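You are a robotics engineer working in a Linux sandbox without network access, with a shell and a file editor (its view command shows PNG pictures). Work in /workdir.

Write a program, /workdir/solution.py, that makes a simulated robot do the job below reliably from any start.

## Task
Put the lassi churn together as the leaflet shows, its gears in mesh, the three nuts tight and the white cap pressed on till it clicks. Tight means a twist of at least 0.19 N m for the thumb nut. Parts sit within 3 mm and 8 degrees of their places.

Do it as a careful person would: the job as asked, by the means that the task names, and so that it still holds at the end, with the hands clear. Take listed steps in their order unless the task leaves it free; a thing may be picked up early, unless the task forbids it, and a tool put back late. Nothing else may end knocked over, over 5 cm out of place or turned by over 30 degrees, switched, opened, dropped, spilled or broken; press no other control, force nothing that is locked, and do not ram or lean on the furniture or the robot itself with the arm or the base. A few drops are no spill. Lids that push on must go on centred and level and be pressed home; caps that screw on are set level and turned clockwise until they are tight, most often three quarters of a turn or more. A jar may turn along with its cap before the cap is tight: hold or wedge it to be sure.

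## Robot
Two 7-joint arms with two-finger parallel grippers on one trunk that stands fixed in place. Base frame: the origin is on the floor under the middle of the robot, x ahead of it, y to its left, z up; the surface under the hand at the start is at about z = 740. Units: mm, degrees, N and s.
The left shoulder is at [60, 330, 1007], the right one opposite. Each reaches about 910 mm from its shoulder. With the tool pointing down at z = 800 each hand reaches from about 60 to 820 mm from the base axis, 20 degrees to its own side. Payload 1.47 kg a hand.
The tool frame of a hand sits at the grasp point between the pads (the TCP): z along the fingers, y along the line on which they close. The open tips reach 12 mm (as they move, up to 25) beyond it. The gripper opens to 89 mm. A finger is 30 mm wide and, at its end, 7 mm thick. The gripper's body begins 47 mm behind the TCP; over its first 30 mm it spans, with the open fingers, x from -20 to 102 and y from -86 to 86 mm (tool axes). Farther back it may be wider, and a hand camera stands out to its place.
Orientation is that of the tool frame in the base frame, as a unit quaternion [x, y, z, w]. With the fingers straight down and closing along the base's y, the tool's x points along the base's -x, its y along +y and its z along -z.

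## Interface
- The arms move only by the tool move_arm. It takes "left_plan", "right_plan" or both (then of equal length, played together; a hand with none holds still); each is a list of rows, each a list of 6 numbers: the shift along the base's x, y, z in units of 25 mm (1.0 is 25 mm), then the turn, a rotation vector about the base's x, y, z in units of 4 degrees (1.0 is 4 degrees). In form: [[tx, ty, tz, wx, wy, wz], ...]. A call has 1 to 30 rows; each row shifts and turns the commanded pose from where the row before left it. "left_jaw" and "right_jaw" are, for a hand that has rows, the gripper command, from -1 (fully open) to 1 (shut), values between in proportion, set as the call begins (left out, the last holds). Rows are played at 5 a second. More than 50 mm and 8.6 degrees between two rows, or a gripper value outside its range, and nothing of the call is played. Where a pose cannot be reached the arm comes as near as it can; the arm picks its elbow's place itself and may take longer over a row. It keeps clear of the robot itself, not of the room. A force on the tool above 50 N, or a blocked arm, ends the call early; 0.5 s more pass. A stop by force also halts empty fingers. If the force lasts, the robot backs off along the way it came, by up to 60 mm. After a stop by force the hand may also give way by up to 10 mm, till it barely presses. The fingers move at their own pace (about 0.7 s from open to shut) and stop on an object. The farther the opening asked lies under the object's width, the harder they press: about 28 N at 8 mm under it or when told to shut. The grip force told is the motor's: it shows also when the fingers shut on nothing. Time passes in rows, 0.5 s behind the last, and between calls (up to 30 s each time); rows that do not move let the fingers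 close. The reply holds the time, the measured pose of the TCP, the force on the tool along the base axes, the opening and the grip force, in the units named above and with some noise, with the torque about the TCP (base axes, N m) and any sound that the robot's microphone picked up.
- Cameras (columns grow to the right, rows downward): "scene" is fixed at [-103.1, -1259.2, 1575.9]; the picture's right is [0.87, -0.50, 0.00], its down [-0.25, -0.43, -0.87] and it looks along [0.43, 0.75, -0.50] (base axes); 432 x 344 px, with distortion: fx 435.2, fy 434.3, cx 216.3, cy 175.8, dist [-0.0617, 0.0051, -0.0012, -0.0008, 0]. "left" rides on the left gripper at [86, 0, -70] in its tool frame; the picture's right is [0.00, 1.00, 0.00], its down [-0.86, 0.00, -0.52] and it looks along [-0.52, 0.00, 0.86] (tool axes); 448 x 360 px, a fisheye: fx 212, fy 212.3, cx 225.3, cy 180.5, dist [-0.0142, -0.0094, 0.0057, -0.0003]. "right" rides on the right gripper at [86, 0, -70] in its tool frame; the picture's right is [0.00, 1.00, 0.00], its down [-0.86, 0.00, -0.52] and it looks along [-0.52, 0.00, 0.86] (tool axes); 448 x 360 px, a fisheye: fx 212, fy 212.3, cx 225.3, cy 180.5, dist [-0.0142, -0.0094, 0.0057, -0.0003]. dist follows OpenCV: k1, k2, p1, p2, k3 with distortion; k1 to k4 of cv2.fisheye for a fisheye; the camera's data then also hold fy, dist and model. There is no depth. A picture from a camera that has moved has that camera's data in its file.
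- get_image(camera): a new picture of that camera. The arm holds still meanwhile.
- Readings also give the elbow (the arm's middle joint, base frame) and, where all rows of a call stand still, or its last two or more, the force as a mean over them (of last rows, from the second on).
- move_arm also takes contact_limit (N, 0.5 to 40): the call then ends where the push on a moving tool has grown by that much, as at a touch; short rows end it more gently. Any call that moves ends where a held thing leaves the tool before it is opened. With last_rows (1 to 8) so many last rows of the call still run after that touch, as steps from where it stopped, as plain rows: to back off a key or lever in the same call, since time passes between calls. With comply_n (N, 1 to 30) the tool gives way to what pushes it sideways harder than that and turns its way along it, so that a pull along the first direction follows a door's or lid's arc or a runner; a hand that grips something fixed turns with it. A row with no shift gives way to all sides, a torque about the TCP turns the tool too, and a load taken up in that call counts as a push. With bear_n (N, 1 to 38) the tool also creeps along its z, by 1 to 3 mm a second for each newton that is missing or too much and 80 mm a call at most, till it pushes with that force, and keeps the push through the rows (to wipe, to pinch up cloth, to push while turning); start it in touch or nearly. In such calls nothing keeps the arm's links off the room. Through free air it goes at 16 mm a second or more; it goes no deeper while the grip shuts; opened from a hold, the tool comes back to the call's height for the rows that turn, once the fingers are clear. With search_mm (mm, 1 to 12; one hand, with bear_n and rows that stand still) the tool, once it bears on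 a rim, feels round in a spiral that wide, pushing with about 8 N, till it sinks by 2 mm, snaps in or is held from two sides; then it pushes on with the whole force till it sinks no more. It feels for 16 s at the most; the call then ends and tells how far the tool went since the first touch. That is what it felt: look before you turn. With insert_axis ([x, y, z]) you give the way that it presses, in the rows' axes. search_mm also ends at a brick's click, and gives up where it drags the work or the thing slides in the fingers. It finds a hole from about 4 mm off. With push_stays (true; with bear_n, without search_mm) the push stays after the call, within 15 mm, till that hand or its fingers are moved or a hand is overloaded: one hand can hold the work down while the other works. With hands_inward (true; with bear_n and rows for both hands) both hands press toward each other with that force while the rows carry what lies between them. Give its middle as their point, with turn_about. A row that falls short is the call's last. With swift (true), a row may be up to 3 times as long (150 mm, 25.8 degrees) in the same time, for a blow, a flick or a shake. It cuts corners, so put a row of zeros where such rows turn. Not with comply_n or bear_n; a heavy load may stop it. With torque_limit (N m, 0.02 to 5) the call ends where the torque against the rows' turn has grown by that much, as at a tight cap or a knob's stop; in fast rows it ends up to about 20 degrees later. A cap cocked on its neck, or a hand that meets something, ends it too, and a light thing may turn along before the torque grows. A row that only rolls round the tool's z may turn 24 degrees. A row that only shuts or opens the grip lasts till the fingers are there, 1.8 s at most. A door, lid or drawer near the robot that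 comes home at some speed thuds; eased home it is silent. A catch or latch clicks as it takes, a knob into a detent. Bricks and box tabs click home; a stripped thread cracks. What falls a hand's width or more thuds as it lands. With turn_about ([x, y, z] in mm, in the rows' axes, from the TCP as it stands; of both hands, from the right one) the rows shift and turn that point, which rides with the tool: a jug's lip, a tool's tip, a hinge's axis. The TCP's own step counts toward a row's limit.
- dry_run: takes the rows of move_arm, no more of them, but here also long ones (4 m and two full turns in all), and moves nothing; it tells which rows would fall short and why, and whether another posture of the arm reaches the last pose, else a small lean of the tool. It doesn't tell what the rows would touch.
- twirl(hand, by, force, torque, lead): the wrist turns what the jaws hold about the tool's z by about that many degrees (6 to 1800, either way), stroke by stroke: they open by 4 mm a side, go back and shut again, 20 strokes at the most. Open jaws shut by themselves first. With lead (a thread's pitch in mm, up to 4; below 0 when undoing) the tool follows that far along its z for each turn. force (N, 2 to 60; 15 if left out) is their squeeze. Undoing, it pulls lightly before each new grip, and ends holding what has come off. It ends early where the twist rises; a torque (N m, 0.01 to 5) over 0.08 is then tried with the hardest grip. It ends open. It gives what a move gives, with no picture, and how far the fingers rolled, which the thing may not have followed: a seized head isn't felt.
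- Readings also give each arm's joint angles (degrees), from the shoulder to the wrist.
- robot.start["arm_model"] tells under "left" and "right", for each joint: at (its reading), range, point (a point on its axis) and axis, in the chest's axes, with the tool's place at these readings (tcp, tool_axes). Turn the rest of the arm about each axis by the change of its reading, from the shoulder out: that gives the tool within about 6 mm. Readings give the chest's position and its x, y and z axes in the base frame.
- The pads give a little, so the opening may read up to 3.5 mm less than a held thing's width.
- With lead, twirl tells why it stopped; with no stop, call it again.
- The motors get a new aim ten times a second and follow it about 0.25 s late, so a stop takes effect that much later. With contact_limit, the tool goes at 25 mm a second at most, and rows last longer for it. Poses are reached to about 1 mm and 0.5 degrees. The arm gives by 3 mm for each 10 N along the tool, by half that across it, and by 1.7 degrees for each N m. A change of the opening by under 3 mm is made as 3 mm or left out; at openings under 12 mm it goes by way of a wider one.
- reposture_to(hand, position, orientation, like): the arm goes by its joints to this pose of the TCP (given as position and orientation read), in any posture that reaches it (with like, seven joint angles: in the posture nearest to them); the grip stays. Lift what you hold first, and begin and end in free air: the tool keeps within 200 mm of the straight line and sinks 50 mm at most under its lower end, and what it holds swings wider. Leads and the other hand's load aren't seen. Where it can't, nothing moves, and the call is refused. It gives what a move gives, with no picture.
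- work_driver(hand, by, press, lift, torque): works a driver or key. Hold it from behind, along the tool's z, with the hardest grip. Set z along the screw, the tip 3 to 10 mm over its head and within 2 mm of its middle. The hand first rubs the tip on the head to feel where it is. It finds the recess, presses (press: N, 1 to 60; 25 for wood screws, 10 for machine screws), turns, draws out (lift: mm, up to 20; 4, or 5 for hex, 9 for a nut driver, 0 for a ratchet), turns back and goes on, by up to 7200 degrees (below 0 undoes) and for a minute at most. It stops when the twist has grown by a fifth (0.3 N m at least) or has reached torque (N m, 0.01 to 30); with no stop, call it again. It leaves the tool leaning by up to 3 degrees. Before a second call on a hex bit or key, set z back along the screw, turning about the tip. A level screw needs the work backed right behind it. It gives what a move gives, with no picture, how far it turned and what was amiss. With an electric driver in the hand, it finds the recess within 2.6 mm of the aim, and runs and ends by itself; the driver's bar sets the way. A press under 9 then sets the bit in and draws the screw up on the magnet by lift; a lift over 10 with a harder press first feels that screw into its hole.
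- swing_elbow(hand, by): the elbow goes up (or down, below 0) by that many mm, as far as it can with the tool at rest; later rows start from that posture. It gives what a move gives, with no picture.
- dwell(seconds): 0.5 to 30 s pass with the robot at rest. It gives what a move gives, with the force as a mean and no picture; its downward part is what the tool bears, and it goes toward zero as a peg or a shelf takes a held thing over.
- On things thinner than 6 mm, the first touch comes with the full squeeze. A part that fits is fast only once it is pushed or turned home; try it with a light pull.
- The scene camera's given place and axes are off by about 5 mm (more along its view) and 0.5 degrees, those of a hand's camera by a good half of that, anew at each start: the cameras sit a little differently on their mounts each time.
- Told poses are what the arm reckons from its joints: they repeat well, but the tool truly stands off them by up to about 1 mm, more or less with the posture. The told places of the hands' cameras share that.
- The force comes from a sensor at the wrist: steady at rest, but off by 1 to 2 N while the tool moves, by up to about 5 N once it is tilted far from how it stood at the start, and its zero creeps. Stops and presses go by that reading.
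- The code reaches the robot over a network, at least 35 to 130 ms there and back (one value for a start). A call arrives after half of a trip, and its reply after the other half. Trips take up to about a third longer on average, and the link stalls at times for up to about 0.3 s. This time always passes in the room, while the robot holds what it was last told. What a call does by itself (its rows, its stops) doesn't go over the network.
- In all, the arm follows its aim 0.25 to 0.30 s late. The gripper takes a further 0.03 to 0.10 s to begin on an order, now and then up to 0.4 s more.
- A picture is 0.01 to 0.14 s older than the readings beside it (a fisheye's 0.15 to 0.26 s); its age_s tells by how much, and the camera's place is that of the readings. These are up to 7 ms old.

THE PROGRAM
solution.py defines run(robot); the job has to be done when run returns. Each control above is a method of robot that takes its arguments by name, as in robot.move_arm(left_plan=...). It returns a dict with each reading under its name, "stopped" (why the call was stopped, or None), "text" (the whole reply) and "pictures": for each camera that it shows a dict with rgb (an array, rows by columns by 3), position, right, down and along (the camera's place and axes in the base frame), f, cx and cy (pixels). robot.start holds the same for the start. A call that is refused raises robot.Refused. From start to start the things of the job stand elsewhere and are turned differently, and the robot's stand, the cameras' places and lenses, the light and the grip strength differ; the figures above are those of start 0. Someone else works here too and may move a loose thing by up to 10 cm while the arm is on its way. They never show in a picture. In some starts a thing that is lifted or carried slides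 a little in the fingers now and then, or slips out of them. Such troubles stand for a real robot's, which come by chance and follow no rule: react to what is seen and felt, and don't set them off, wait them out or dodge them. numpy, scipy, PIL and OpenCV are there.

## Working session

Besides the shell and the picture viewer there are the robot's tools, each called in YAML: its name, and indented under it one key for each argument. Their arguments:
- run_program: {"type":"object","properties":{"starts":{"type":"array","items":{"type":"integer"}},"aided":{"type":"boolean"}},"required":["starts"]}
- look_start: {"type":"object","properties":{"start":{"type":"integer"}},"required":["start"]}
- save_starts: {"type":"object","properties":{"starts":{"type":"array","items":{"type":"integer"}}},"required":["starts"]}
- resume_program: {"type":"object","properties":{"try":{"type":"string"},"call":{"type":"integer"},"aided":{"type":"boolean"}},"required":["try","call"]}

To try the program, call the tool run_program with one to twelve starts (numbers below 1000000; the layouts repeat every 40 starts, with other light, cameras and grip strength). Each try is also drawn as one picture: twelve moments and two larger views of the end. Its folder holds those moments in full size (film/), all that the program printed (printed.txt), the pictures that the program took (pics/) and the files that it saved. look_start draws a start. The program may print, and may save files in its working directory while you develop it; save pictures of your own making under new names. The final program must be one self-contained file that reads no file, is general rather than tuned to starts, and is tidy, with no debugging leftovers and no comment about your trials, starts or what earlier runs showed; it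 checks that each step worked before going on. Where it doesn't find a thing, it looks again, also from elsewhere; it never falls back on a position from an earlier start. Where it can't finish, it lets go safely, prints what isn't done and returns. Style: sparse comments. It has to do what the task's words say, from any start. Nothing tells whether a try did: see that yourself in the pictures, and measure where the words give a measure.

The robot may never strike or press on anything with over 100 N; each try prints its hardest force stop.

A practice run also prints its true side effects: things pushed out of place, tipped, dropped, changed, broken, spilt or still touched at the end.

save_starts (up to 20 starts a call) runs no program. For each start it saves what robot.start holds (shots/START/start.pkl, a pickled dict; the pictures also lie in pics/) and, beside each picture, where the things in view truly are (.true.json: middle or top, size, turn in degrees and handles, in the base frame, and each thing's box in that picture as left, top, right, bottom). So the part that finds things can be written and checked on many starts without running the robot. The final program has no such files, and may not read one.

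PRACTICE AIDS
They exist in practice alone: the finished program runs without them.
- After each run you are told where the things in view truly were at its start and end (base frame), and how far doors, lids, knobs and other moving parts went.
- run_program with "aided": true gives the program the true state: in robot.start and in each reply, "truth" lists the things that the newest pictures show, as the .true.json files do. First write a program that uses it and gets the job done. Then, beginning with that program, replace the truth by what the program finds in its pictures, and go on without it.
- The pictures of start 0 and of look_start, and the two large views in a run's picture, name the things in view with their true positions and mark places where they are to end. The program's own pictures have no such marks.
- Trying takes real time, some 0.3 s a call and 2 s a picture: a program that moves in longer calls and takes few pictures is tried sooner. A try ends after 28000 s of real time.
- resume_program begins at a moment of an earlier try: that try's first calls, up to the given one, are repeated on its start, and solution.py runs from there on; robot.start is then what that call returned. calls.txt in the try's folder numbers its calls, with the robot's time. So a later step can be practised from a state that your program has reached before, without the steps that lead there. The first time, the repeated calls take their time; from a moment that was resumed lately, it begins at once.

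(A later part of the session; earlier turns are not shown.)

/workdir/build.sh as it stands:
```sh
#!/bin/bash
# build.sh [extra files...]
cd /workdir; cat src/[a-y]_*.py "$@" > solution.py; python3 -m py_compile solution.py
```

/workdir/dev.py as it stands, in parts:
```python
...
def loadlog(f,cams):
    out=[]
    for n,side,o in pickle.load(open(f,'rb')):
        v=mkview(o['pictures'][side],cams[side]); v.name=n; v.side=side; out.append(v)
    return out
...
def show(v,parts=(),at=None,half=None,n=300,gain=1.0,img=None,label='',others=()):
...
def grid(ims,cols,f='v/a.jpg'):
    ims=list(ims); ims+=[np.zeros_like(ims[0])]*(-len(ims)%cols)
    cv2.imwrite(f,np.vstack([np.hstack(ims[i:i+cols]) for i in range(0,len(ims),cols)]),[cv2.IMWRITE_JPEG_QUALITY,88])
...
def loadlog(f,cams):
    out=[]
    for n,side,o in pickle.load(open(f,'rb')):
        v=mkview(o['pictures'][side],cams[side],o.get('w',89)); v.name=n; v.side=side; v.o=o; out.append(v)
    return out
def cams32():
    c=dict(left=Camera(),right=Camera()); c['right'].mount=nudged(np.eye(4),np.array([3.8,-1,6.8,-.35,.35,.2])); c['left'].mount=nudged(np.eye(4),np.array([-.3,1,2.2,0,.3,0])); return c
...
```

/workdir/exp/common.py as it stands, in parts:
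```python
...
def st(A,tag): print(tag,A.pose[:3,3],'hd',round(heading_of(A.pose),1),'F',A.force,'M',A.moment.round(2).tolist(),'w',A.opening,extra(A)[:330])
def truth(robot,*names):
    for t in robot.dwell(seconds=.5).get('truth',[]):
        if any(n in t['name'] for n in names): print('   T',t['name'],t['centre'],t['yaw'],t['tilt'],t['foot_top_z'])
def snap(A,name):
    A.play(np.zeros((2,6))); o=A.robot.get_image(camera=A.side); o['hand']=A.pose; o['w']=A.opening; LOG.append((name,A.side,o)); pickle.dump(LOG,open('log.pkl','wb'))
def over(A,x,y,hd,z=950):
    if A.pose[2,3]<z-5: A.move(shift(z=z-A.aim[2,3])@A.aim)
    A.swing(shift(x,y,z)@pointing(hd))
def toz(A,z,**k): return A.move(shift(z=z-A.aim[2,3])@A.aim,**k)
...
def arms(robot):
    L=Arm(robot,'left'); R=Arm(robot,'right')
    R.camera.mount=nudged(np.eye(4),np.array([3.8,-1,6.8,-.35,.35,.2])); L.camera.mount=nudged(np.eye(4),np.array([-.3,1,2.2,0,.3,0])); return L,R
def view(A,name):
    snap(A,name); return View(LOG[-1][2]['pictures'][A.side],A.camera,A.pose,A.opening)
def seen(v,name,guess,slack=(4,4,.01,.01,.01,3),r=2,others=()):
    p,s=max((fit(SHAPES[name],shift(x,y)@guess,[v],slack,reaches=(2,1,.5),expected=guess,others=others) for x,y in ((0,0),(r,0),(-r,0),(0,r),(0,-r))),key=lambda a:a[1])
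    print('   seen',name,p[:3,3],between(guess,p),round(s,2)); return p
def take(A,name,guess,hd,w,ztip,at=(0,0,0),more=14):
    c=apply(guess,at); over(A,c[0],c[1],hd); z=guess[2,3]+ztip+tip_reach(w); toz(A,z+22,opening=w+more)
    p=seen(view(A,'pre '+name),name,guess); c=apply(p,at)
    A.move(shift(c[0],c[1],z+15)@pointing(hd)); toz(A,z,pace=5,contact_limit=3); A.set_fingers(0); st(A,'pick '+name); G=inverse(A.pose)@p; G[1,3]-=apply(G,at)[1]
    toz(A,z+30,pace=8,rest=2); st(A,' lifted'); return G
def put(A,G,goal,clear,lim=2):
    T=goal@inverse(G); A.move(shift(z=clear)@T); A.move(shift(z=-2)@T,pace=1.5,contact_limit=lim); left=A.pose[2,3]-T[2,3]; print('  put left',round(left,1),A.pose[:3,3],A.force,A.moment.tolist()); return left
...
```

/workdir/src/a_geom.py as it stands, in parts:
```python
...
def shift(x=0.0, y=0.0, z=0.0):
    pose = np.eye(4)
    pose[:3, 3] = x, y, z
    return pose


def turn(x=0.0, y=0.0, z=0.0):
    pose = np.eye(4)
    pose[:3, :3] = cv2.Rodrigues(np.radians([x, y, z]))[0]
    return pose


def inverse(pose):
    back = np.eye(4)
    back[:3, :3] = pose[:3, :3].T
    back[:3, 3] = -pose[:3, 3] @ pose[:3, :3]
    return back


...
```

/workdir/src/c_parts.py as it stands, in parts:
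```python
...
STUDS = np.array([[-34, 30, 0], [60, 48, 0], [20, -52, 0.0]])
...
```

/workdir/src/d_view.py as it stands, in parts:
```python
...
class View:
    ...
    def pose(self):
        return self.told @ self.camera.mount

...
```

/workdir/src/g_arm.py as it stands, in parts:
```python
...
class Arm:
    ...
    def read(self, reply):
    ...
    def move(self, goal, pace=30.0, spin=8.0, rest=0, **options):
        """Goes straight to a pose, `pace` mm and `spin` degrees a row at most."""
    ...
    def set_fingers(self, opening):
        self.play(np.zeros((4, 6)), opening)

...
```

```bash
cd /workdir && cat src/d_view.py src/g_arm.py exp/common.py exp/e4.py dev.py
```

```text
# ---------------------------------------------------------------- the hand's shape

CAMERA_PLACE = np.array([86.0, 0.0, -70.0])


def tip_reach(opening):
    """How far the finger tips stand beyond the TCP."""
    return np.sqrt(55.0 ** 2 - (opening / 2 - 9) ** 2) - 30.0


def finger_boxes(opening):
    tip, inner = tip_reach(opening), opening / 2
    boxes = []
    for thick, start, end in (8, tip - 10, tip), (11, tip - 26, tip - 10), (15, tip - 42, tip - 26), (30, -47, tip - 42):
        boxes.append(((-15, inner, start), (15, inner + thick, end)))
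        boxes.append(((-15, -inner - thick, start), (15, -inner, end)))
    return np.array(boxes, float)


def body_boxes(opening):
    half = 62 + 0.27 * opening
    return np.array([((-20, -half, -77), (20, half, -36)), ((-38, -55, -150), (38, 55, -47)),
                     ((-48, -48, -290), (48, 48, -150)), ((68, -22, -95), (104, 22, -58)),
                     ((38, -12, -135), (85, 12, -85)), ((-72, -25, -140), (-38, 25, -85))], float)


# ---------------------------------------------------------------- pictures

class Camera:
    """What is learnt about one camera: how it really sits on its mount, and its colour cast."""

    def __init__(self):
        self.mount = np.eye(4)
        self.gain = np.ones(3, np.float32)


class View:
    """One fisheye picture, taken with the hand at pose `hand` and its fingers `opening` apart."""

    def __init__(self, picture, camera, hand, opening):
        self.camera, self.hand, self.opening = camera, hand, opening
        self.told = shift(*picture['position'])
        axes = np.array([picture['right'], picture['down'], picture['along']]).T
        self.told[:3, :3] = Rotation.from_matrix(axes).as_matrix()
        self.focal = np.array([picture['f'], picture['fy']])
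        self.centre = np.array([picture['cx'], picture['cy']])
        self.lens = np.r_[picture['dist'][3::-1], 1.0]
        self.rgb = cv2.GaussianBlur(np.asarray(picture['rgb'], np.float32), (0, 0), 0.6)
        r, g, b = np.moveaxis(np.log(self.rgb + 40), 2, 0)
        self.tones = np.dstack([(r + g + b) / 3, r - g, (r + g) / 2 - b])

    @property
    def pose(self):
        return self.told @ self.camera.mount

    def to_pixels(self, local):
        side = np.hypot(local[..., 0], local[..., 1]) + 1e-9
        angle = np.minimum(np.arctan2(side, local[..., 2]), 1.6)
        return local[..., :2] * (angle * np.polyval(self.lens, angle ** 2) / side)[..., None] * self.focal + self.centre

    def project(self, points):
        return self.to_pixels(apply(inverse(self.pose), points))

    def rays(self, pixels):
        flat = (np.asarray(pixels, float) - self.centre) / self.focal
        angle = seen = np.linalg.norm(flat, axis=-1, keepdims=True) + 1e-9
        for _ in range(5):
            angle = seen / np.polyval(self.lens, angle ** 2)
        return np.concatenate([flat / seen * np.sin(angle), np.cos(angle)], axis=-1) @ self.pose[:3, :3].T

    def on_plane(self, pixels, z):
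        eye, rays = self.pose[:3, 3], self.rays(pixels)
        return eye + rays * (z - eye[2]) / np.minimum(rays[..., 2:], -1e-3)

    def shows(self, points, others=(), margin=1.0):
        """Which points are in the picture and hidden neither by the hand nor by the other parts."""
        pixels = self.project(points)
        seen = (pixels > 3).all(axis=1) & (pixels < np.array(self.rgb.shape[1::-1]) - 4).all(axis=1)
        seen &= np.linalg.norm((pixels - self.centre) / self.focal, axis=1) < 1.03
        to_hand = inverse(self.hand)
        eye = apply(to_hand, self.pose[:3, 3])
        rays = apply(to_hand, points) - eye
        for low, high in np.r_[finger_boxes(self.opening), body_boxes(self.opening)[:2]]:
            near, far = box_span(eye, rays, low - margin, high + margin)
            seen &= (near > far) | (near > 1) | (far < 0)
        for other in others:
            back = inverse(other.pose)
            seen[seen] = ~other.shape.hit(apply(back, self.pose[:3, 3]), apply(back, points[seen]))
        return seen


def sample(image, pixels):
    return cv2.remap(image, pixels.astype(np.float32), None, cv2.INTER_CUBIC, borderMode=cv2.BORDER_REPLICATE)


# ---------------------------------------------------------------- fitting models to pictures

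class Outline:
    """The edges of a shape that one view can see, to be matched with those in its picture."""

    def __init__(self, shape, pose, view, colour=None, others=()):
        points, directions, sides = shape.edges(apply(inverse(pose), view.pose[:3, 3]))
        seen = view.shows(apply(pose, points), others)
        self.points, self.directions, self.sides = points[seen], directions[seen], sides[seen]
        self.share = seen.mean() if len(seen) else 0.0
        self.view = view
        self.mask = view.mask(colour) if colour else None

    def match(self, pose, reach):
        """Looks across each edge for the picture's edge, `reach` mm to either side."""
        view = self.view
        to_camera = inverse(view.pose) @ pose
        local = apply(to_camera, self.points)
        pixels = view.to_pixels(local)
        along = unit(view.to_pixels(apply(to_camera, self.points + 0.1 * self.directions)) - pixels)
        self.normals = along[:, ::-1] * [-1, 1]
        self.spread = max(1.0, reach * view.focal[0] / np.linalg.norm(local, axis=1).mean())
        offsets = np.arange(-np.ceil(4 * self.spread) - 2, np.ceil(4 * self.spread) + 2.5) / 2
        grid = pixels[:, None] + offsets[:, None] * self.normals[:, None]
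        profile = (sample(view.tones, grid - 0.6 * along[:, None]) + sample(view.tones, grid + 0.6 * along[:, None])) / 2
        slope = np.linalg.norm(profile[:, 2:] - profile[:, :-2], axis=2)
        merit = slope ** 2 / (slope ** 2 + 0.03 ** 2) * (0.6 + 0.4 * slope / (slope + 0.1))
        if self.mask is not None:
            step = 1.5 * self.sides[:, None, None] * self.normals[:, None]
            drop = np.clip(sample(self.mask, grid - step) - sample(self.mask, grid + step), -0.2, 0.8)
            merit *= np.where(self.sides[:, None] == 0, 0.7, 0.3 + drop)
        before, here, after = slope[:, :-2], slope[:, 1:-1], slope[:, 2:]
        peak = (here >= before) & (here > after)
        place = offsets[2:-2] + 0.25 * (after - before) / np.maximum(2 * here - before - after, 1e-6) * peak
        merit = merit[:, 1:-1] * peak
        best = np.arange(len(pixels)), np.argmax(merit * np.exp(-0.5 * (place / self.spread) ** 2), axis=1)
        self.merit = merit[best]
        self.targets = pixels + place[best][:, None] * self.normals

    def misses(self, pose):
        return ((self.targets - self.view.project(apply(pose, self.points))) * self.normals).sum(axis=1)

    def equations(self, pose):
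        """Weighted misses, and their slopes for nudges of the part and of the camera on its mount."""
        view, camera = self.view, self.view.pose
        world = apply(pose, self.points)
        local = apply(inverse(camera), world)
        pixels = view.to_pixels(local[:, None] + np.r_[np.zeros((1, 3)), 0.01 * np.eye(3)])
        miss = ((self.targets - pixels[:, 0]) * self.normals).sum(axis=1)
        slope = ((pixels[:, 1:] - pixels[:, :1]) * self.normals[:, None]).sum(axis=2) / 0.01
        in_world = slope @ camera[:3, :3].T
        weight = np.sqrt(self.merit / (1 + (miss / (0.7 * self.spread)) ** 2)) / self.spread
        slopes = np.c_[in_world, np.radians(np.cross(world - pose[:3, 3], in_world)), -slope, -np.radians(np.cross(local, slope))]
        return slopes * weight[:, None], miss * weight

    def agreement(self, pose):
        self.match(pose, 0.5)
        return self.merit * np.exp(-0.5 * (self.misses(pose) / (0.8 * self.spread)) ** 2)


def fit(shape, pose, views, slack, colour=None, others=(), reaches=(3, 1.5, 0.7), expected=None):
    """Refines a pose, kept near `expected` within the six deviations `slack`. Returns it and how well it agrees."""
    expected = pose if expected is None else expected
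    stiffness = np.diag(1 / np.square(slack))
    outlines = []
    for reach in reaches:
        outlines = [o for o in (Outline(shape, pose, v, colour, others) for v in views) if len(o.points) > 10]
        for _ in range(3):
            normal, pull = stiffness.copy(), stiffness @ between(pose, expected)
            for outline in outlines:
                outline.match(pose, reach)
                slopes, miss = outline.equations(pose)
                normal += slopes[:, :6].T @ slopes[:, :6]
                pull += slopes[:, :6].T @ miss
            pose = nudged(pose, np.linalg.solve(normal, pull))
    return pose, float(np.concatenate([o.agreement(pose) for o in outlines]).mean()) if outlines else 0.0


def calibrate(camera, views, parts, slacks, reaches):
    """Finds how the camera sits on its mount, together with the poses of the parts in its views."""
    stiffness = np.diag(1 / np.square(np.r_[[3.0] * 3, [0.3] * 3, np.ravel(slacks)]))
    expected = [np.eye(4)] + [part.pose for part in parts]
    for reach in reaches:
        outlines = [(k, Outline(part.shape, part.pose, view, part.colour)) for k, part in enumerate(parts) for view in views]
        for _ in range(3):
            now = [camera.mount] + [part.pose for part in parts]
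            normal, pull = stiffness.copy(), stiffness @ np.concatenate([between(a, b) for a, b in zip(now, expected)])
            for k, outline in outlines:
                if len(outline.points) > 10:
                    outline.match(parts[k].pose, reach)
                    slopes, miss = outline.equations(parts[k].pose)
                    index = np.r_[6 * k + 6:6 * k + 12, 0:6]
                    normal[np.ix_(index, index)] += slopes.T @ slopes
                    pull[index] += slopes.T @ miss
            steps = np.linalg.solve(normal, pull).reshape(-1, 6)
            camera.mount = camera.mount @ nudged(np.eye(4), steps[0])
            for part, step in zip(parts, steps[1:]):
                part.pose = nudged(part.pose, step)


# ---------------------------------------------------------------- the arms

class Mishap(Exception):
    """A step did not work out; it may be tried again."""


def pointing(heading, pitch=0.0):
    """Tool orientation with the fingers down and the camera looking along the heading; pitch lowers the camera."""
    return turn(z=heading) @ turn(y=180 - pitch)


def heading_of(tool):
    return yaw_of(tool @ turn(y=180))


class Arm:
    def __init__(self, robot, side):
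        self.robot, self.side = robot, side
        self.camera = Camera()
        model = robot.start['arm_model'][side]
        chest = shift(*robot.start['chest position'])
        chest[:3, :3] = Rotation.from_matrix(np.transpose(robot.start['chest axes'])).as_matrix()
        self.pivots, self.axes = apply(chest, model['point']), unit(np.array(model['axis']) @ chest[:3, :3].T)
        self.model_joints, self.limits = np.array(model['at']), np.array(model['range'])
        self.model_tool = chest @ shift(*model['tcp'])
        self.model_tool[:3, :3] = chest[:3, :3] @ Rotation.from_matrix(np.transpose(model['tool_axes'])).as_matrix()
        self.shoulder = self.pivots[1]
        self.read(robot.start)
        self.aim = self.pose

    def read(self, reply):
        side = self.side
        self.pose = shift(*reply[side + '_position'])
        self.pose[:3, :3] = Rotation.from_quat(reply[side + '_orientation']).as_matrix()
        self.force, self.moment = np.array(reply[side + '_contact_force']), np.array(reply[side + '_moment'])
        self.opening, self.joints = reply[side + '_gripper_width'], np.array(reply[side + '_joint angles'])
        self.text, self.stopped = reply['text'], reply['stopped']
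        return self.stopped

    def forward(self, joints):
        """Tool pose, and each joint's pivot and axis, at these joint angles."""
        chain, pivots, axes = np.eye(4), [], []
        for pivot, axis, angle in zip(self.pivots, self.axes, joints - self.model_joints):
            pivots.append(apply(chain, pivot))
            axes.append(chain[:3, :3] @ axis)
            link = turn(*axis * angle)
            link[:3, 3] = pivot - link[:3, :3] @ pivot
            chain = chain @ link
        return chain @ self.model_tool, np.array(pivots), np.array(axes)

    def posture(self, tool, roll_room=12.0):
        """Elbow-up joint angles for a tool pose; None if they are near a limit, a stretched arm or a flipped wrist."""
        outward = bearing(apply(tool, [0, 0, -247]) - self.shoulder)
        sense = np.sign(self.axes[0, 2])
        joints = np.array([sense * outward, 25, 0, 100, 0, 55, sense * (180 - (heading_of(tool) - outward) % 360)])
        for _ in range(16):
            reached, pivots, axes = self.forward(joints)
            error = between(reached, tool) / [5, 5, 5, 1, 1, 1]
            if np.linalg.norm(error) < 0.1:
                joints[6] = wrap(joints[6])
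                easy = 22 < joints[3] < 168 and 14 < joints[5] < 160 and abs(joints[4]) < 120
                return joints if easy and abs(joints[6]) < self.limits[6, 1] - roll_room else None
            slopes = np.r_[np.radians(np.cross(axes, reached[:3, 3] - pivots).T) / 5, axes.T]
            slopes[:, 2] = 0
            step = slopes.T @ np.linalg.solve(slopes @ slopes.T + 1e-4 * np.eye(6), error)
            joints = joints + step * min(1, 25 / abs(step).max())
        return None

    def play(self, steps, opening=None, **options):
        """Runs rows given in mm and degrees; tells why they were stopped, if they were."""
        order = {self.side + '_plan': (np.array(steps, float) / [25, 25, 25, 4, 4, 4]).tolist()}
        if opening is not None:
            order[self.side + '_jaw'] = float(np.clip(1 - opening / 44.5, -1, 1))
        start = self.aim
        self.read(self.robot.move_arm(**order, **options))
        for step in steps:
            self.aim = nudged(self.aim, np.array(step, float))
        if set(options) - {'contact_limit'} or self.stopped and not options:
            self.aim = self.pose
        elif self.stopped:
            way = between(start, self.aim)
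            self.aim = nudged(start, way * (between(start, self.pose) @ way) / (way @ way + 1e-9))
        return self.stopped

    def move(self, goal, pace=30.0, spin=8.0, rest=0, **options):
        """Goes straight to a pose, `pace` mm and `spin` degrees a row at most."""
        way = between(self.aim, goal)
        count = int(np.ceil(max(np.linalg.norm(way[:3]) / pace, np.linalg.norm(way[3:]) / spin, 1)))
        steps = [way / count] * count + [np.zeros(6)] * rest
        for first in range(0, len(steps), 30):
            if self.play(steps[first:first + 30], **options):
                break
        return self.stopped

    def swing(self, goal):
        """Goes to a pose by the joints, ending elbow up."""
        joints = self.posture(goal, roll_room=3)
        if joints is None:
            raise Mishap(f'the {self.side} arm cannot reach {goal[:3, 3].round()}')
        self.read(self.robot.reposture_to(hand=self.side, position=goal[:3, 3].tolist(), like=joints.tolist(),
                                          orientation=Rotation.from_matrix(goal[:3, :3]).as_quat().tolist()))
        self.aim = self.pose if self.stopped else goal
        return self.stopped

    def set_fingers(self, opening):
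        self.play(np.zeros((4, 6)), opening)

    def look(self):
        self.play(np.zeros((2, 6)))
        picture = self.robot.get_image(camera=self.side)['pictures'][self.side]
        return View(picture, self.camera, self.pose, self.opening)


import pickle
np.set_printoptions(precision=1,suppress=True,linewidth=170)
LOG=[]
def extra(A): return ' | '.join(l for l in A.text.split('\n') if not l.startswith(('left_','right_','chest','time_s','left joints','right joints')))
def st(A,tag): print(tag,A.pose[:3,3],'hd',round(heading_of(A.pose),1),'F',A.force,'M',A.moment.round(2).tolist(),'w',A.opening,extra(A)[:330])
def truth(robot,*names):
    for t in robot.dwell(seconds=.5).get('truth',[]):
        if any(n in t['name'] for n in names): print('   T',t['name'],t['centre'],t['yaw'],t['tilt'],t['foot_top_z'])
def snap(A,name):
    A.play(np.zeros((2,6))); o=A.robot.get_image(camera=A.side); o['hand']=A.pose; o['w']=A.opening; LOG.append((name,A.side,o)); pickle.dump(LOG,open('log.pkl','wb'))
def over(A,x,y,hd,z=950):
    if A.pose[2,3]<z-5: A.move(shift(z=z-A.aim[2,3])@A.aim)
    A.swing(shift(x,y,z)@pointing(hd))
def toz(A,z,**k): return A.move(shift(z=z-A.aim[2,3])@A.aim,**k)
def pick(A,x,y,ztip,hd,w,name,more=16):
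    over(A,x,y,hd); z=ztip+tip_reach(w); toz(A,z+25,opening=w+more); toz(A,z,pace=5,contact_limit=3); A.set_fingers(0); st(A,'pick '+name); toz(A,z+30,pace=8,rest=2); st(A,' lifted')
def arms(robot):
    L=Arm(robot,'left'); R=Arm(robot,'right')
    R.camera.mount=nudged(np.eye(4),np.array([3.8,-1,6.8,-.35,.35,.2])); L.camera.mount=nudged(np.eye(4),np.array([-.3,1,2.2,0,.3,0])); return L,R
def view(A,name):
    snap(A,name); return View(LOG[-1][2]['pictures'][A.side],A.camera,A.pose,A.opening)
def seen(v,name,guess,slack=(4,4,.01,.01,.01,3),r=2,others=()):
    p,s=max((fit(SHAPES[name],shift(x,y)@guess,[v],slack,reaches=(2,1,.5),expected=guess,others=others) for x,y in ((0,0),(r,0),(-r,0),(0,r),(0,-r))),key=lambda a:a[1])
    print('   seen',name,p[:3,3],between(guess,p),round(s,2)); return p
def take(A,name,guess,hd,w,ztip,at=(0,0,0),more=14):
    c=apply(guess,at); over(A,c[0],c[1],hd); z=guess[2,3]+ztip+tip_reach(w); toz(A,z+22,opening=w+more)
    p=seen(view(A,'pre '+name),name,guess); c=apply(p,at)
    A.move(shift(c[0],c[1],z+15)@pointing(hd)); toz(A,z,pace=5,contact_limit=3); A.set_fingers(0); st(A,'pick '+name); G=inverse(A.pose)@p; G[1,3]-=apply(G,at)[1]
    toz(A,z+30,pace=8,rest=2); st(A,' lifted'); return G
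def put(A,G,goal,clear,lim=2):
    T=goal@inverse(G); A.move(shift(z=clear)@T); A.move(shift(z=-2)@T,pace=1.5,contact_limit=lim); left=A.pose[2,3]-T[2,3]; print('  put left',round(left,1),A.pose[:3,3],A.force,A.moment.tolist()); return left
def shaft_top(v,foot):
    p=seen(v,'shaft',foot,(.5,.5,.3,2,2,5)); return apply(p,[0,0,98]),yaw_of(p)
def mesh(a,na,b,nb):
    d=bearing(b-a[:3,3]); return d+180+180/nb+(d-yaw_of(a))*na/nb
def run(robot):
    L,R=arms(robot)
    L.set_fingers(46); toz(L,900); over(L,400,400,90,980)
    D=shift(597.6,-2.1,831)@turn(z=-90); SL=(2,2,1,.3,.3,1)
    def drop(G,goal,name,clear,w,period=None,hd=90):
        T=goal@inverse(G); a=wrap(hd-heading_of(T)); a=a if period is None else round(a/period)*period
        goal=goal@turn(z=a); T=goal@inverse(G); over(R,T[0,3],T[1,3],heading_of(T)); R.move(shift(z=clear+8)@T)
        v=view(R,'hover '+name); d=seen(v,'deck',D,SL); h=seen(v,name,R.pose@G,(2,2,.5,.5,.5,3))
        if abs(put(R,G,shift(*(d@inverse(D)@goal-goal)[:2,3])@goal,clear,3))>1.5:
            R.play(np.zeros((3,6)),bear_n=4,search_mm=3); st(R,'search')
        R.set_fingers(w+10); toz(R,R.aim[2,3]+40); p=seen(view(R,'placed '+name),name,goal); truth(robot,name); return p
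    G=take(R,'small gear',shift(504,-169,750)@turn(z=83),83,19,9.7)
    s=drop(G,D,'small gear',16,19,90)
    G=take(R,'middle gear',shift(582,-250,750)@turn(z=-90),90,19,9.7); c=apply(D,MIDDLE_PIN)
    m=drop(G,shift(*c)@turn(z=mesh(s,10,c,12)),'middle gear',16,19,30)
    G=take(R,'large gear',shift(576,-319,750)@turn(z=-86),94,16,17); c=apply(D,LARGE_PIN)
    m=drop(G,shift(*c)@turn(z=mesh(m,12,c,18)),'large gear',18,16,20)
    for xy,stud,e in zip(((483,-244),(512,-379),(405,-380)),STUDS,(0,1,2)):
        G=take(R,'spacer',shift(*xy,750),90,16,9.8); drop(G,shift(e)@D@shift(*stud),'spacer',35,16)
    over(R,400,-450,90,980)
    C=shift(380.4,307,754.4)@turn(z=-119.6); over(L,380,307,90); toz(L,810,opening=44); v=view(L,'pre cover'); C=seen(v,'cover',C,(4,4,3,6,6,4)); C=seen(v,'cover',C,(4,4,3,6,6,4))
    T=C@shift(z=5+tip_reach(28))@pointing(180); L.move(shift(z=20)@T); L.move(T,pace=4,contact_limit=3); L.set_fingers(0); st(L,'cover'); G=inverse(L.pose)@C; toz(L,850,pace=10)
    goal=D@shift(*LARGE_PIN)@shift(z=16); T=goal@inverse(G); over(L,T[0,3],T[1,3],heading_of(T),960); L.move(shift(z=42)@T)
    v=view(L,'hover cover'); d=seen(v,'deck',D,SL); G=inverse(L.pose)@seen(v,'cover',L.pose@G,(2,2,2,3,3,3)); truth(robot,'cover')
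    put(L,G,d@inverse(D)@goal,38,3); snap(L,'cover down'); truth(robot,'gear cover')
# dev helpers: loads src/[a-z]_*.py into this namespace
import glob,pickle,json,sys,time
for _f in sorted(glob.glob('/workdir/src/[a-y]_*.py')): exec(compile(open(_f).read(),_f,'exec'))
np.set_printoptions(precision=2,suppress=True,linewidth=170)
NOM=shift(86,0,-70); _a=np.arcsin(0.5173); NOM[:3,:3]=np.array([[0,1,0],[-np.cos(_a),0,-np.sin(_a)],[-np.sin(_a),0,np.cos(_a)]]).T
def mkview(pic,cam,opening=89):
    v=View(pic,cam,None,opening); v.hand=v.told@inverse(NOM); v.raw=np.asarray(pic['rgb']); return v
def loadlog(f,cams):
    out=[]
    for n,side,o in pickle.load(open(f,'rb')):
        v=mkview(o['pictures'][side],cams[side]); v.name=n; v.side=side; out.append(v)
    return out
class P:
    def __init__(s,shape,pose,colour=None): s.shape,s.pose,s.colour=shape,pose,colour
def show(v,parts=(),at=None,half=None,n=300,gain=1.0,img=None,label='',others=()):
    "crop round `at` with the model edges dotted in"
    if at is None: at=apply(parts[0].pose,parts[0].shape.middle)
    if half is None: half=parts[0].shape.radius*1.1+2
    at=np.array(at,float); c=v.project(at[None])[0]; h=half*212/np.linalg.norm(at-v.pose[:3,3]); s=n/(2*h)
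    M=np.array([[-s,0,n/2+s*c[0]],[0,-s,n/2+s*c[1]]])
    src=getattr(v,'raw',v.rgb)[...,::-1] if img is None else img
    im=cv2.warpAffine(np.clip(src.astype('f')*gain,0,255).astype(np.uint8),M,(n,n),flags=cv2.INTER_CUBIC)
    for p in parts:
        o=Outline(p.shape,p.pose,v,None,others)
        if len(o.points):
            for q,sd in zip(v.project(apply(p.pose,o.points))@M[:,:2].T+M[:,2],o.sides):
                cv2.circle(im,tuple(int(x) for x in np.round(q*4)),4,(0,255,255) if sd else (255,0,255),-1,cv2.LINE_AA,2)
    if label: cv2.putText(im,str(label),(2,12),0,0.42,(0,0,0),3); cv2.putText(im,str(label),(2,12),0,0.42,(255,255,255),1)
    return im
def grid(ims,cols,f='v/a.jpg'):
    ims=list(ims); ims+=[np.zeros_like(ims[0])]*(-len(ims)%cols)
    cv2.imwrite(f,np.vstack([np.hstack(ims[i:i+cols]) for i in range(0,len(ims),cols)]),[cv2.IMWRITE_JPEG_QUALITY,88])
def sift_ba(cam,V):
    from scipy.optimize import least_squares
    S=cv2.SIFT_create(contrastThreshold=0.02); F=[]
    for v in V:
        g=cv2.resize(cv2.cvtColor(v.raw,cv2.COLOR_RGB2GRAY),None,fx=2,fy=2,interpolation=cv2.INTER_CUBIC)
        m=np.zeros_like(g); m[:430]=1
        k,d=S.detectAndCompute(g,m); F.append(((np.array([x.pt for x in k])-0.75)/2,d))
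    A=[]
    for i,j in itertools.combinations(range(len(V)),2):
        if np.linalg.norm(V[i].told[:3,3]-V[j].told[:3,3])<15: continue
        M=[a for a,b in cv2.BFMatcher().knnMatch(F[i][1],F[j][1],k=2) if a.distance<.75*b.distance]
        if len(M)>5: A.append((i,j,F[i][0][[m.queryIdx for m in M]],F[j][0][[m.trainIdx for m in M]]))
    def res(x):
        cam.mount=nudged(np.eye(4),x); r=[]
        for i,j,a,b in A:
            ra,rb=V[i].rays(a),V[j].rays(b); t=unit(V[i].pose[:3,3]-V[j].pose[:3,3])
            r.append(212*(unit(np.cross(t,ra))*rb).sum(1))
        return np.r_[np.concatenate(r),x/[3,3,3,.3,.3,.3]*.3]
    x=np.zeros(6)
    for s in (4,1.5,.5): x=least_squares(res,x,loss='cauchy',f_scale=s).x
    r=res(x); print('sift',x,len(r),(abs(r)<1).sum())
def loadlog(f,cams):
    out=[]
    for n,side,o in pickle.load(open(f,'rb')):
        v=mkview(o['pictures'][side],cams[side],o.get('w',89)); v.name=n; v.side=side; v.o=o; out.append(v)
    return out
def cams32():
    c=dict(left=Camera(),right=Camera()); c['right'].mount=nudged(np.eye(4),np.array([3.8,-1,6.8,-.35,.35,.2])); c['left'].mount=nudged(np.eye(4),np.array([-.3,1,2.2,0,.3,0])); return c
def whole(v,n=400,gain=1.2,parts=(),label=''):
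    at=v.pose[:3,3]+200*v.rays([225,150]); return show(v,parts,at,140,n,gain,label=label or getattr(v,'name',''))
```

resume_program:
  try: "runs/011_start32"
  call: 139
  aided: true

```text
start 32: the program ran to its end; ended at 442 s after 153 calls; force stops 0; side effects: churn cover is still touched; picture: runs/012_start32/film.png
truly, at the start (base frame, mm): churn pot middle [597.0, -2.0, 788.0], turned -90.0 degrees; whisk shaft middle [660.0, -170.0, 801.0], turned -90.0 degrees; whisk star middle [731.0, -275.0, 747.0], turned 44.0 degrees; whisk star middle [735.0, -386.0, 747.0], turned 145.0 degrees; whisk sleeve middle [394.0, -230.0, 758.0], turned -9.0 degrees; gear deck middle [601.0, 314.0, 772.0], turned -91.0 degrees; small gear middle [500.0, -168.0, 757.0], turned 83.0 degrees; middle gear middle [580.0, -250.0, 757.0], turned -90.0 degrees; large gear middle [573.0, -319.0, 776.0], turned -86.0 degrees; cover spacer middle [481.0, -244.0, 758.0], turned 23.0 degrees; cover spacer middle [510.0, -379.0, 758.0], turned 82.0 degrees; cover spacer middle [403.0, -380.0, 758.0], turned 90.0 degrees; gear cover middle [398.0, 340.0, 765.0], turned -120.0 degrees; churn crank middle [413.0, 56.0, 756.0], turned 83.0 degrees; thumb nut middle [386.0, -120.0, 749.0], turned -72.0 degrees; thumb nut middle [448.0, -127.0, 757.0], turned -116.0 degrees
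truly, at the end (base frame, mm): churn pot middle [598.0, -3.0, 788.0], turned -90.0 degrees; gear deck middle [598.0, -4.0, 841.0], turned -90.0 degrees; small gear middle [598.0, -3.0, 837.0], turned 86.0 degrees; middle gear middle [626.0, -20.0, 837.0], turned -82.0 degrees; large gear middle [598.0, -55.0, 856.0], turned -90.0 degrees; cover spacer middle [646.0, -64.0, 838.0], turned 81.0 degrees; cover spacer middle [545.0, -23.0, 838.0], turned 88.0 degrees; gear cover middle [596.0, -17.0, 854.0], turned -90.0 degrees; churn crank middle [413.0, 56.0, 756.0], turned 83.0 degrees; thumb nut middle [386.0, -121.0, 749.0], turned -71.0 degrees; thumb nut middle [451.0, -127.0, 757.0], turned -116.0 degrees; thumb nut middle [454.0, -407.0, 757.0], turned 67.0 degrees; crank cap middle [474.0, -318.0, 758.0], turned 166.0 degrees; gear board middle [548.0, -270.0, 756.0], turned -90.0 degrees; churn leaflet middle [858.0, 22.0, 873.0], turned -86.0 degrees; deck board middle [529.0, 315.0, 749.0], turned -91.0 degrees
0, -380.0, 758.0] 90.0 0 [750.0, 766.0]
   seen spacer [ 511.6 -379.4  750. ] [-0.4 -0.4 -0.   0.   0.   0.2] 0.72
pick spacer [ 511.4 -379.4  785.5] hd 90.2 F [ 0.  -0.3 -0.3] M [0.06, 0.0, 0.0] w 15.7 
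 lifted [ 511.9 -379.6  815.2] hd 90.2 F [-0.2 -0.3 -0.6] M [0.05, -0.02, 0.0] w 15.7 
   seen deck [596.7  -4.  831.5] [-0.9 -1.9  0.5  0.2 -0.1 -0.2] 0.63
   seen spacer [645.6 -61.7 874.6] [-0.5  0.4 -0.2  0.2  0.1  0. ] 0.64
  put left -1.0 [645.7 -64.  865.5] [-0.6 -0.3  1.8] [0.01, 0.02, 0.0]
   seen spacer [645.2 -64.3 831. ] [-1.4 -2.2 -0.  -0.   0.   0.3] 0.59
   T cover spacer [627.0, 30.0, 838.0] 23.0 0 [830.0, 846.0]
   T cover spacer [646.0, -64.0, 838.0] 82.0 0 [830.0, 846.0]
   T cover spacer [405.0, -380.0, 758.0] 90.0 0 [750.0, 766.0]
   seen spacer [ 404.5 -380.3  750. ] [-0.5 -0.3 -0.   0.   0.   0.1] 0.69
pick spacer [ 404.4 -380.7  785.6] hd 90.2 F [ 0.  -0.3 -0.1] M [0.06, 0.0, 0.0] w 16.0 
 lifted [ 404.4 -380.6  815.5] hd 90.2 F [ 0.4 -0.2 -0.4] M [0.05, 0.05, 0.0] w 16.0 
   seen deck [596.7  -3.9 831.2] [-0.9 -1.8  0.2  0.1 -0.  -0.3] 0.54
   seen spacer [546.9 -21.5 874.2] [-0.8  0.7 -0.1 -0.1 -0.1  0.3] 0.65
  put left 30.7 [546.5 -24.2 897.3] [-0.1 -0.4 -0.1] [0.08, 0.04, 0.01]
search [546.5 -23.8 883.4] hd 90.2 F [-0.6  0.4  0.6] M [0.0, 0.03, 0.0] w 16.0 the right tool went since the first touch: [-0.2, 0.2, -13.8] | stopped in row 3 (right hand): it sank and bears again, or is held from two sides; the commanded pose is now the measured one
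   seen spacer [545.1 -23.7 831. ] [-2.5 -1.6 -0.   0.  -0.   0.1] 0.67
   T cover spacer [628.0, 30.0, 838.0] 23.0 0 [830.0, 846.0]
   T cover spacer [646.0, -64.0, 838.0] 82.0 0 [830.0, 846.0]
   T cover spacer [545.0, -23.0, 838.0] 88.0 0 [830.0, 846.0]
   seen cover [381.4 306.7 754.7] [ 1.  -0.3  0.3  2.8 -0.3 -0.3] 0.43
   seen cover [381.4 306.7 755.7] [-0.  -0.   1.   2.5  0.5  0.6] 0.5
cover [381.5 304.  784.9] hd 60.6 F [-0.7  0.2  0.3] M [-0.07, -0.11, 0.01] w 26.2 
   seen deck [597.9  -3.7 832.5] [ 0.3 -1.6  1.5  0.1  0.1  0.1] 0.48
   seen cover [597.6 -54.  888.9] [-0.1 -0.8  0.3 -0.2 -0.5  0.3] 0.38
   T cover spacer [628.0, 30.0, 838.0] 23.0 0 [830.0, 846.0]
   T cover spacer [646.0, -64.0, 838.0] 82.0 0 [830.0, 846.0]
   T cover spacer [545.0, -23.0, 838.0] 88.0 0 [830.0, 846.0]
   T gear cover [595.0, -16.0, 894.0] -90.0 1 [885.0, 903.0]
  put left -0.1 [598.9 -54.8 877.4] [-0.8  0.4  0.2] [-0.08, -0.14, 0.05]
   T gear cover [596.0, -17.0, 854.0] -90.0 0 [846.0, 862.0]
```

```bash
cd /workdir && head -c 4200 runs/012_start32/printed.txt; tail -3 runs/012_start32/calls.txt; cat > /tmp/a.py <<'E'
exec(open('dev.py').read())
V=loadlog('runs/012_start32/log.pkl',cams32())
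print([(i,v.name) for i,v in enumerate(V)])
ims=[show(v,(),(600,-20,845),85,340,1.2,label=v.name) for v in V if v.name.startswith(('hover','placed','cover'))]
grid(ims[:6]+ims[8:],4)
E
python3 /tmp/a.py
```

```text
   seen small gear [ 503.5 -168.4  750. ] [-0.5  0.6  0.   0.  -0.  -0. ] 0.63
pick small gear [ 503.7 -168.5  785.2] hd 82.9 F [-0.3 -0.3  2.4] M [0.01, 0.04, 0.02] w 18.9 
 lifted [ 503.2 -168.6  814.4] hd 82.9 F [-0.1 -0.1 -0.5] M [0.03, -0.02, 0.01] w 18.9 
   seen deck [596.9  -2.2 830.9] [-0.7 -0.1 -0.1  0.2 -0.1  0.2] 0.6
   seen small gear [597.1  -2.2 855.3] [-0.6 -0.1 -0.   0.   0.   0.3] 0.62
  put left -0.9 [597.2  -2.  865.3] [0.4 0.  1.2] [0.02, 0.01, 0.01]
   seen small gear [596.6  -2.7 831. ] [-1.  -0.6 -0.   0.  -0.  -0.2] 0.64
   T small gear [597.0, -2.0, 837.0] 90.0 0 [830.0, 844.0]
   seen middle gear [ 581.8 -249.7  750. ] [-0.2  0.3 -0.   0.   0.   0.1] 0.64
pick middle gear [ 582.2 -249.6  785. ] hd 89.9 F [0.1 0.1 1.2] M [0.01, 0.01, 0.0] w 18.9 
 lifted [ 581.4 -249.6  814.3] hd 89.9 F [-0.1 -0.2 -0.4] M [0.04, -0.03, 0.0] w 18.9 
   seen deck [597.   -2.4 831.2] [-0.6 -0.3  0.2  0.2  0.   0.2] 0.6
   seen middle gear [626.1 -18.5 855.1] [-0.6  0.   0.  -0.2  0.2  0.2] 0.62
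  put left 9.7 [625.9 -18.  875.7] [-0.2 -0.1 -0.5] [0.01, -0.03, 0.0]
search [625.  -18.4 865. ] hd 98.4 F [0.2 0.1 0.4] M [0.01, 0.01, 0.0] w 18.9 the right tool went since the first touch: [-0.9, 0.1, 0.1] | stopped in row 3 (right hand): it sank and bears again, or is held from two sides; the commanded pose is now the measured one
   seen middle gear [625.  -19.2 831. ] [-1.4 -0.6 -0.   0.   0.  -0.3] 0.65
   T middle gear [625.0, -19.0, 837.0] -82.0 0 [830.0, 844.0]
   seen large gear [ 574.8 -318.9  750. ] [-1.2  0.1  0.  -0.   0.   0.3] 0.68
pick large gear [ 574.9 -318.9  792.1] hd 94.0 F [ 0.  -0.1  0. ] M [0.02, 0.03, 0.01] w 16.0 
 lifted [ 575.2 -318.9  822.7] hd 94.0 F [-0.1 -0.1 -1. ] M [0.02, -0.01, 0.0] w 16.0 
   seen deck [596.3  -3.5 831.2] [-1.3 -1.4  0.2  0.3 -0.1  0.3] 0.59
   seen large gear [597.2 -54.  858.2] [-0.4 -0.6  0.7 -0.  -0.1 -0.2] 0.62
  put left 4.5 [596.7 -53.7 877.6] [ 2.3  2.3 -0.9] [0.13, -0.09, 0.02]
search [597.  -53.7 871.7] hd 89.6 F [0.9 0.5 0.7] M [0.02, -0.05, 0.02] w 16.0 the right tool went since the first touch: [0.2, -0.1, -0.7] | stopped in row 3 (right hand): it sank and bears again, or is held from two sides; the commanded pose is now the measured one
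   seen large gear [596.3 -54.9 831. ] [-1.3 -1.5 -0.   0.  -0.  -0.2] 0.64
   T large gear [597.0, -55.0, 856.0] -90.0 0 [830.0, 881.0]
   seen spacer [ 482.7 -244.2  750. ] [-0.3 -0.2 -0.   0.   0.   0.1] 0.71
pick spacer [ 482.8 -243.7  785.4] hd 90.1 F [-0.1 -0.1 -0.1] M [0.02, -0.01, 0.01] w 14.7 
 lifted [ 482.7 -243.9  815.1] hd 90.1 F [-0.3 -0.2 -0.3] M [0.04, -0.04, 0.0] w 14.7 
   seen deck [596.5  -3.7 830.8] [-1.1 -1.6 -0.2 -0.  -0.1  0. ] 0.59
   seen spacer [627.7  32.3 874.4] [-0.2  0.4 -0.1  0.1  0.1  0.3] 0.59
  put left -1.1 [627.2  31.  865.3] [ 0.2 -0.2  2.1] [0.04, 0.01, 0.01]
   seen spacer [626.9  30.  831. ] [-0.7 -1.9 -0.   0.   0.   0.3] 0.67
   T cover spacer [627.0, 31.0, 838.0] 23.0 0 [830.0, 846.0]
   T cover spacer [512.0, -379.0, 758.0] 82.0 0 [750.0, 766.0]
   T cover spacer [405.0, -380.0, 758.0] 90.0 0 [750.0, 766.0]
   seen spacer [ 511.6 -379.4  750. ] [-0.4 -0.4 -0.   0.   0.   0.2] 0.72
pick spacer [ 511.4 -379.4  785.5] hd 90.2 F [ 0.  -0.3 -0.3] M [0.06, 0.0, 0.0] w 15.7 
 lifted [ 511.9 -379.6  815.2] hd 90.2 F [-0.2 -0.3 -0.6] M [0.05, -0.02, 0.0] w 15.7 
   seen deck [596.7  -4.  831.5] [-0.9 -1.9  0.5  0.2 -0.1 -0.2] 0.63
   seen spacer [645.6 -61.7 874.6] [-0.5  0.4 -0.2  0.2  0.1  0. ] 0.64
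  put left -1.0 [645.7 -64.  865.5] [-0.6 -0.3  1.8] [0.01, 0.02, 0.0]
   seen spacer [645.2 -64.3 831. ] [-1.4 -2.2 -0.  -0.   0.   0.3] 0.59
   T cover spacer [627.0, 30.0, 838.0] 23.0 0 [830.0, 846.0]
   T cover spacer [646.0, -64.0, 838.0] 82.0 0 [830.0, 846.0]
   T cover spacer [405.0, -380.0, 758.0] 90.0 0 [750.0, 766.0]
   seen spacer [ 404.5 -380.3  750. ] [-0.5 -0.3 -0.   0.   0.   0.1] 0.69
pick spacer [ 404.4 -380.7  785.6] hd 90.2 F [ 0.  -0.3 -0.1] M [0.06, 0.0, 0.0] w 16.0 
 lifted [ 404.4 -380.6  815.5] hd 90.2 F [ 0.4 -0.2 -0.4] M [0.05, 0.05, 0.0] w 16.0 
   seen deck [596.7  -3.9 831.2] [-0.9 -1.8  0.2  0.1 -0.  -0.3] 0.54
   seen spacer [546.9 -21.5 874.2] [-0.8  0.7 -0.1 -0.290 441.0 s move_arm
291 441.1 s get_image
292 442.1 s dwell
[(0, 'pre small gear'), (1, 'hover small gear'), (2, 'placed small gear'), (3, 'pre middle gear'), (4, 'hover middle gear'), (5, 'placed middle gear'), (6, 'pre large gear'), (7, 'hover large gear'), (8, 'placed large gear'), (9, 'pre spacer'), (10, 'hover spacer'), (11, 'placed spacer'), (12, 'pre spacer'), (13, 'hover spacer'), (14, 'placed spacer'), (15, 'pre spacer'), (16, 'hover spacer'), (17, 'placed spacer'), (18, 'pre cover'), (19, 'hover cover'), (20, 'cover down')]
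```

View /workdir/v/a.jpg

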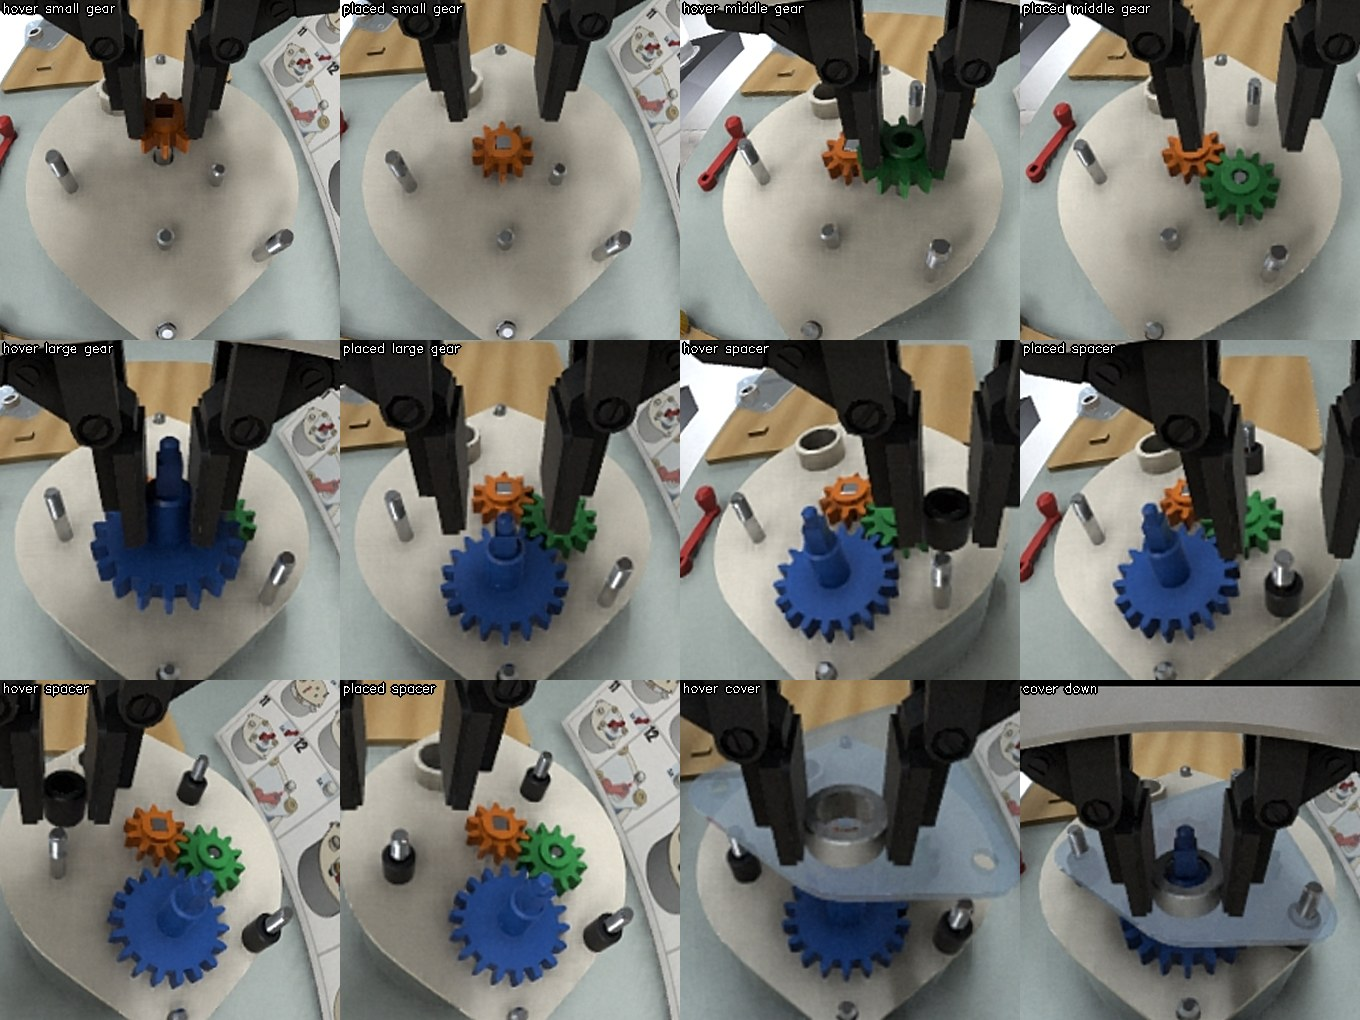

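```bash
cd /workdir
cat > exp/e5.py <<'E'
def run(robot):
    L,R=arms(robot)
    L.set_fingers(42); toz(L,930); over(L,400,400,90,980)
    D=shift(597,-3.9,830.5)@turn(z=-90.2); SL=(2,2,1,.3,.3,1)
    G=take(R,'nut',shift(451,-127,750),90,24,5)
    goal=D@shift(*STUDS[0])@shift(z=20); T=shift(*goal[:3,3])@inverse(G); over(R,T[0,3],T[1,3],90); R.move(shift(z=24)@T)
    v=view(R,'hover nut'); d=seen(v,'deck',D,SL); h=seen(v,'nut',R.pose@G,(2,2,.5,.5,.5,3))
    put(R,G,shift(*goal[:3,3]),15,2); truth(robot,'nut'); snap(R,'nut on')
    for k in range(5):
        R.read(robot.twirl(hand='right',by=360,force=15,torque=0.25,lead=1.25)); R.aim=R.pose; st(R,'twirl'); truth(robot,'nut','pot'); snap(R,'tw')
E
./build.sh exp/common.py exp/e5.py
```

```text
(no output)
```

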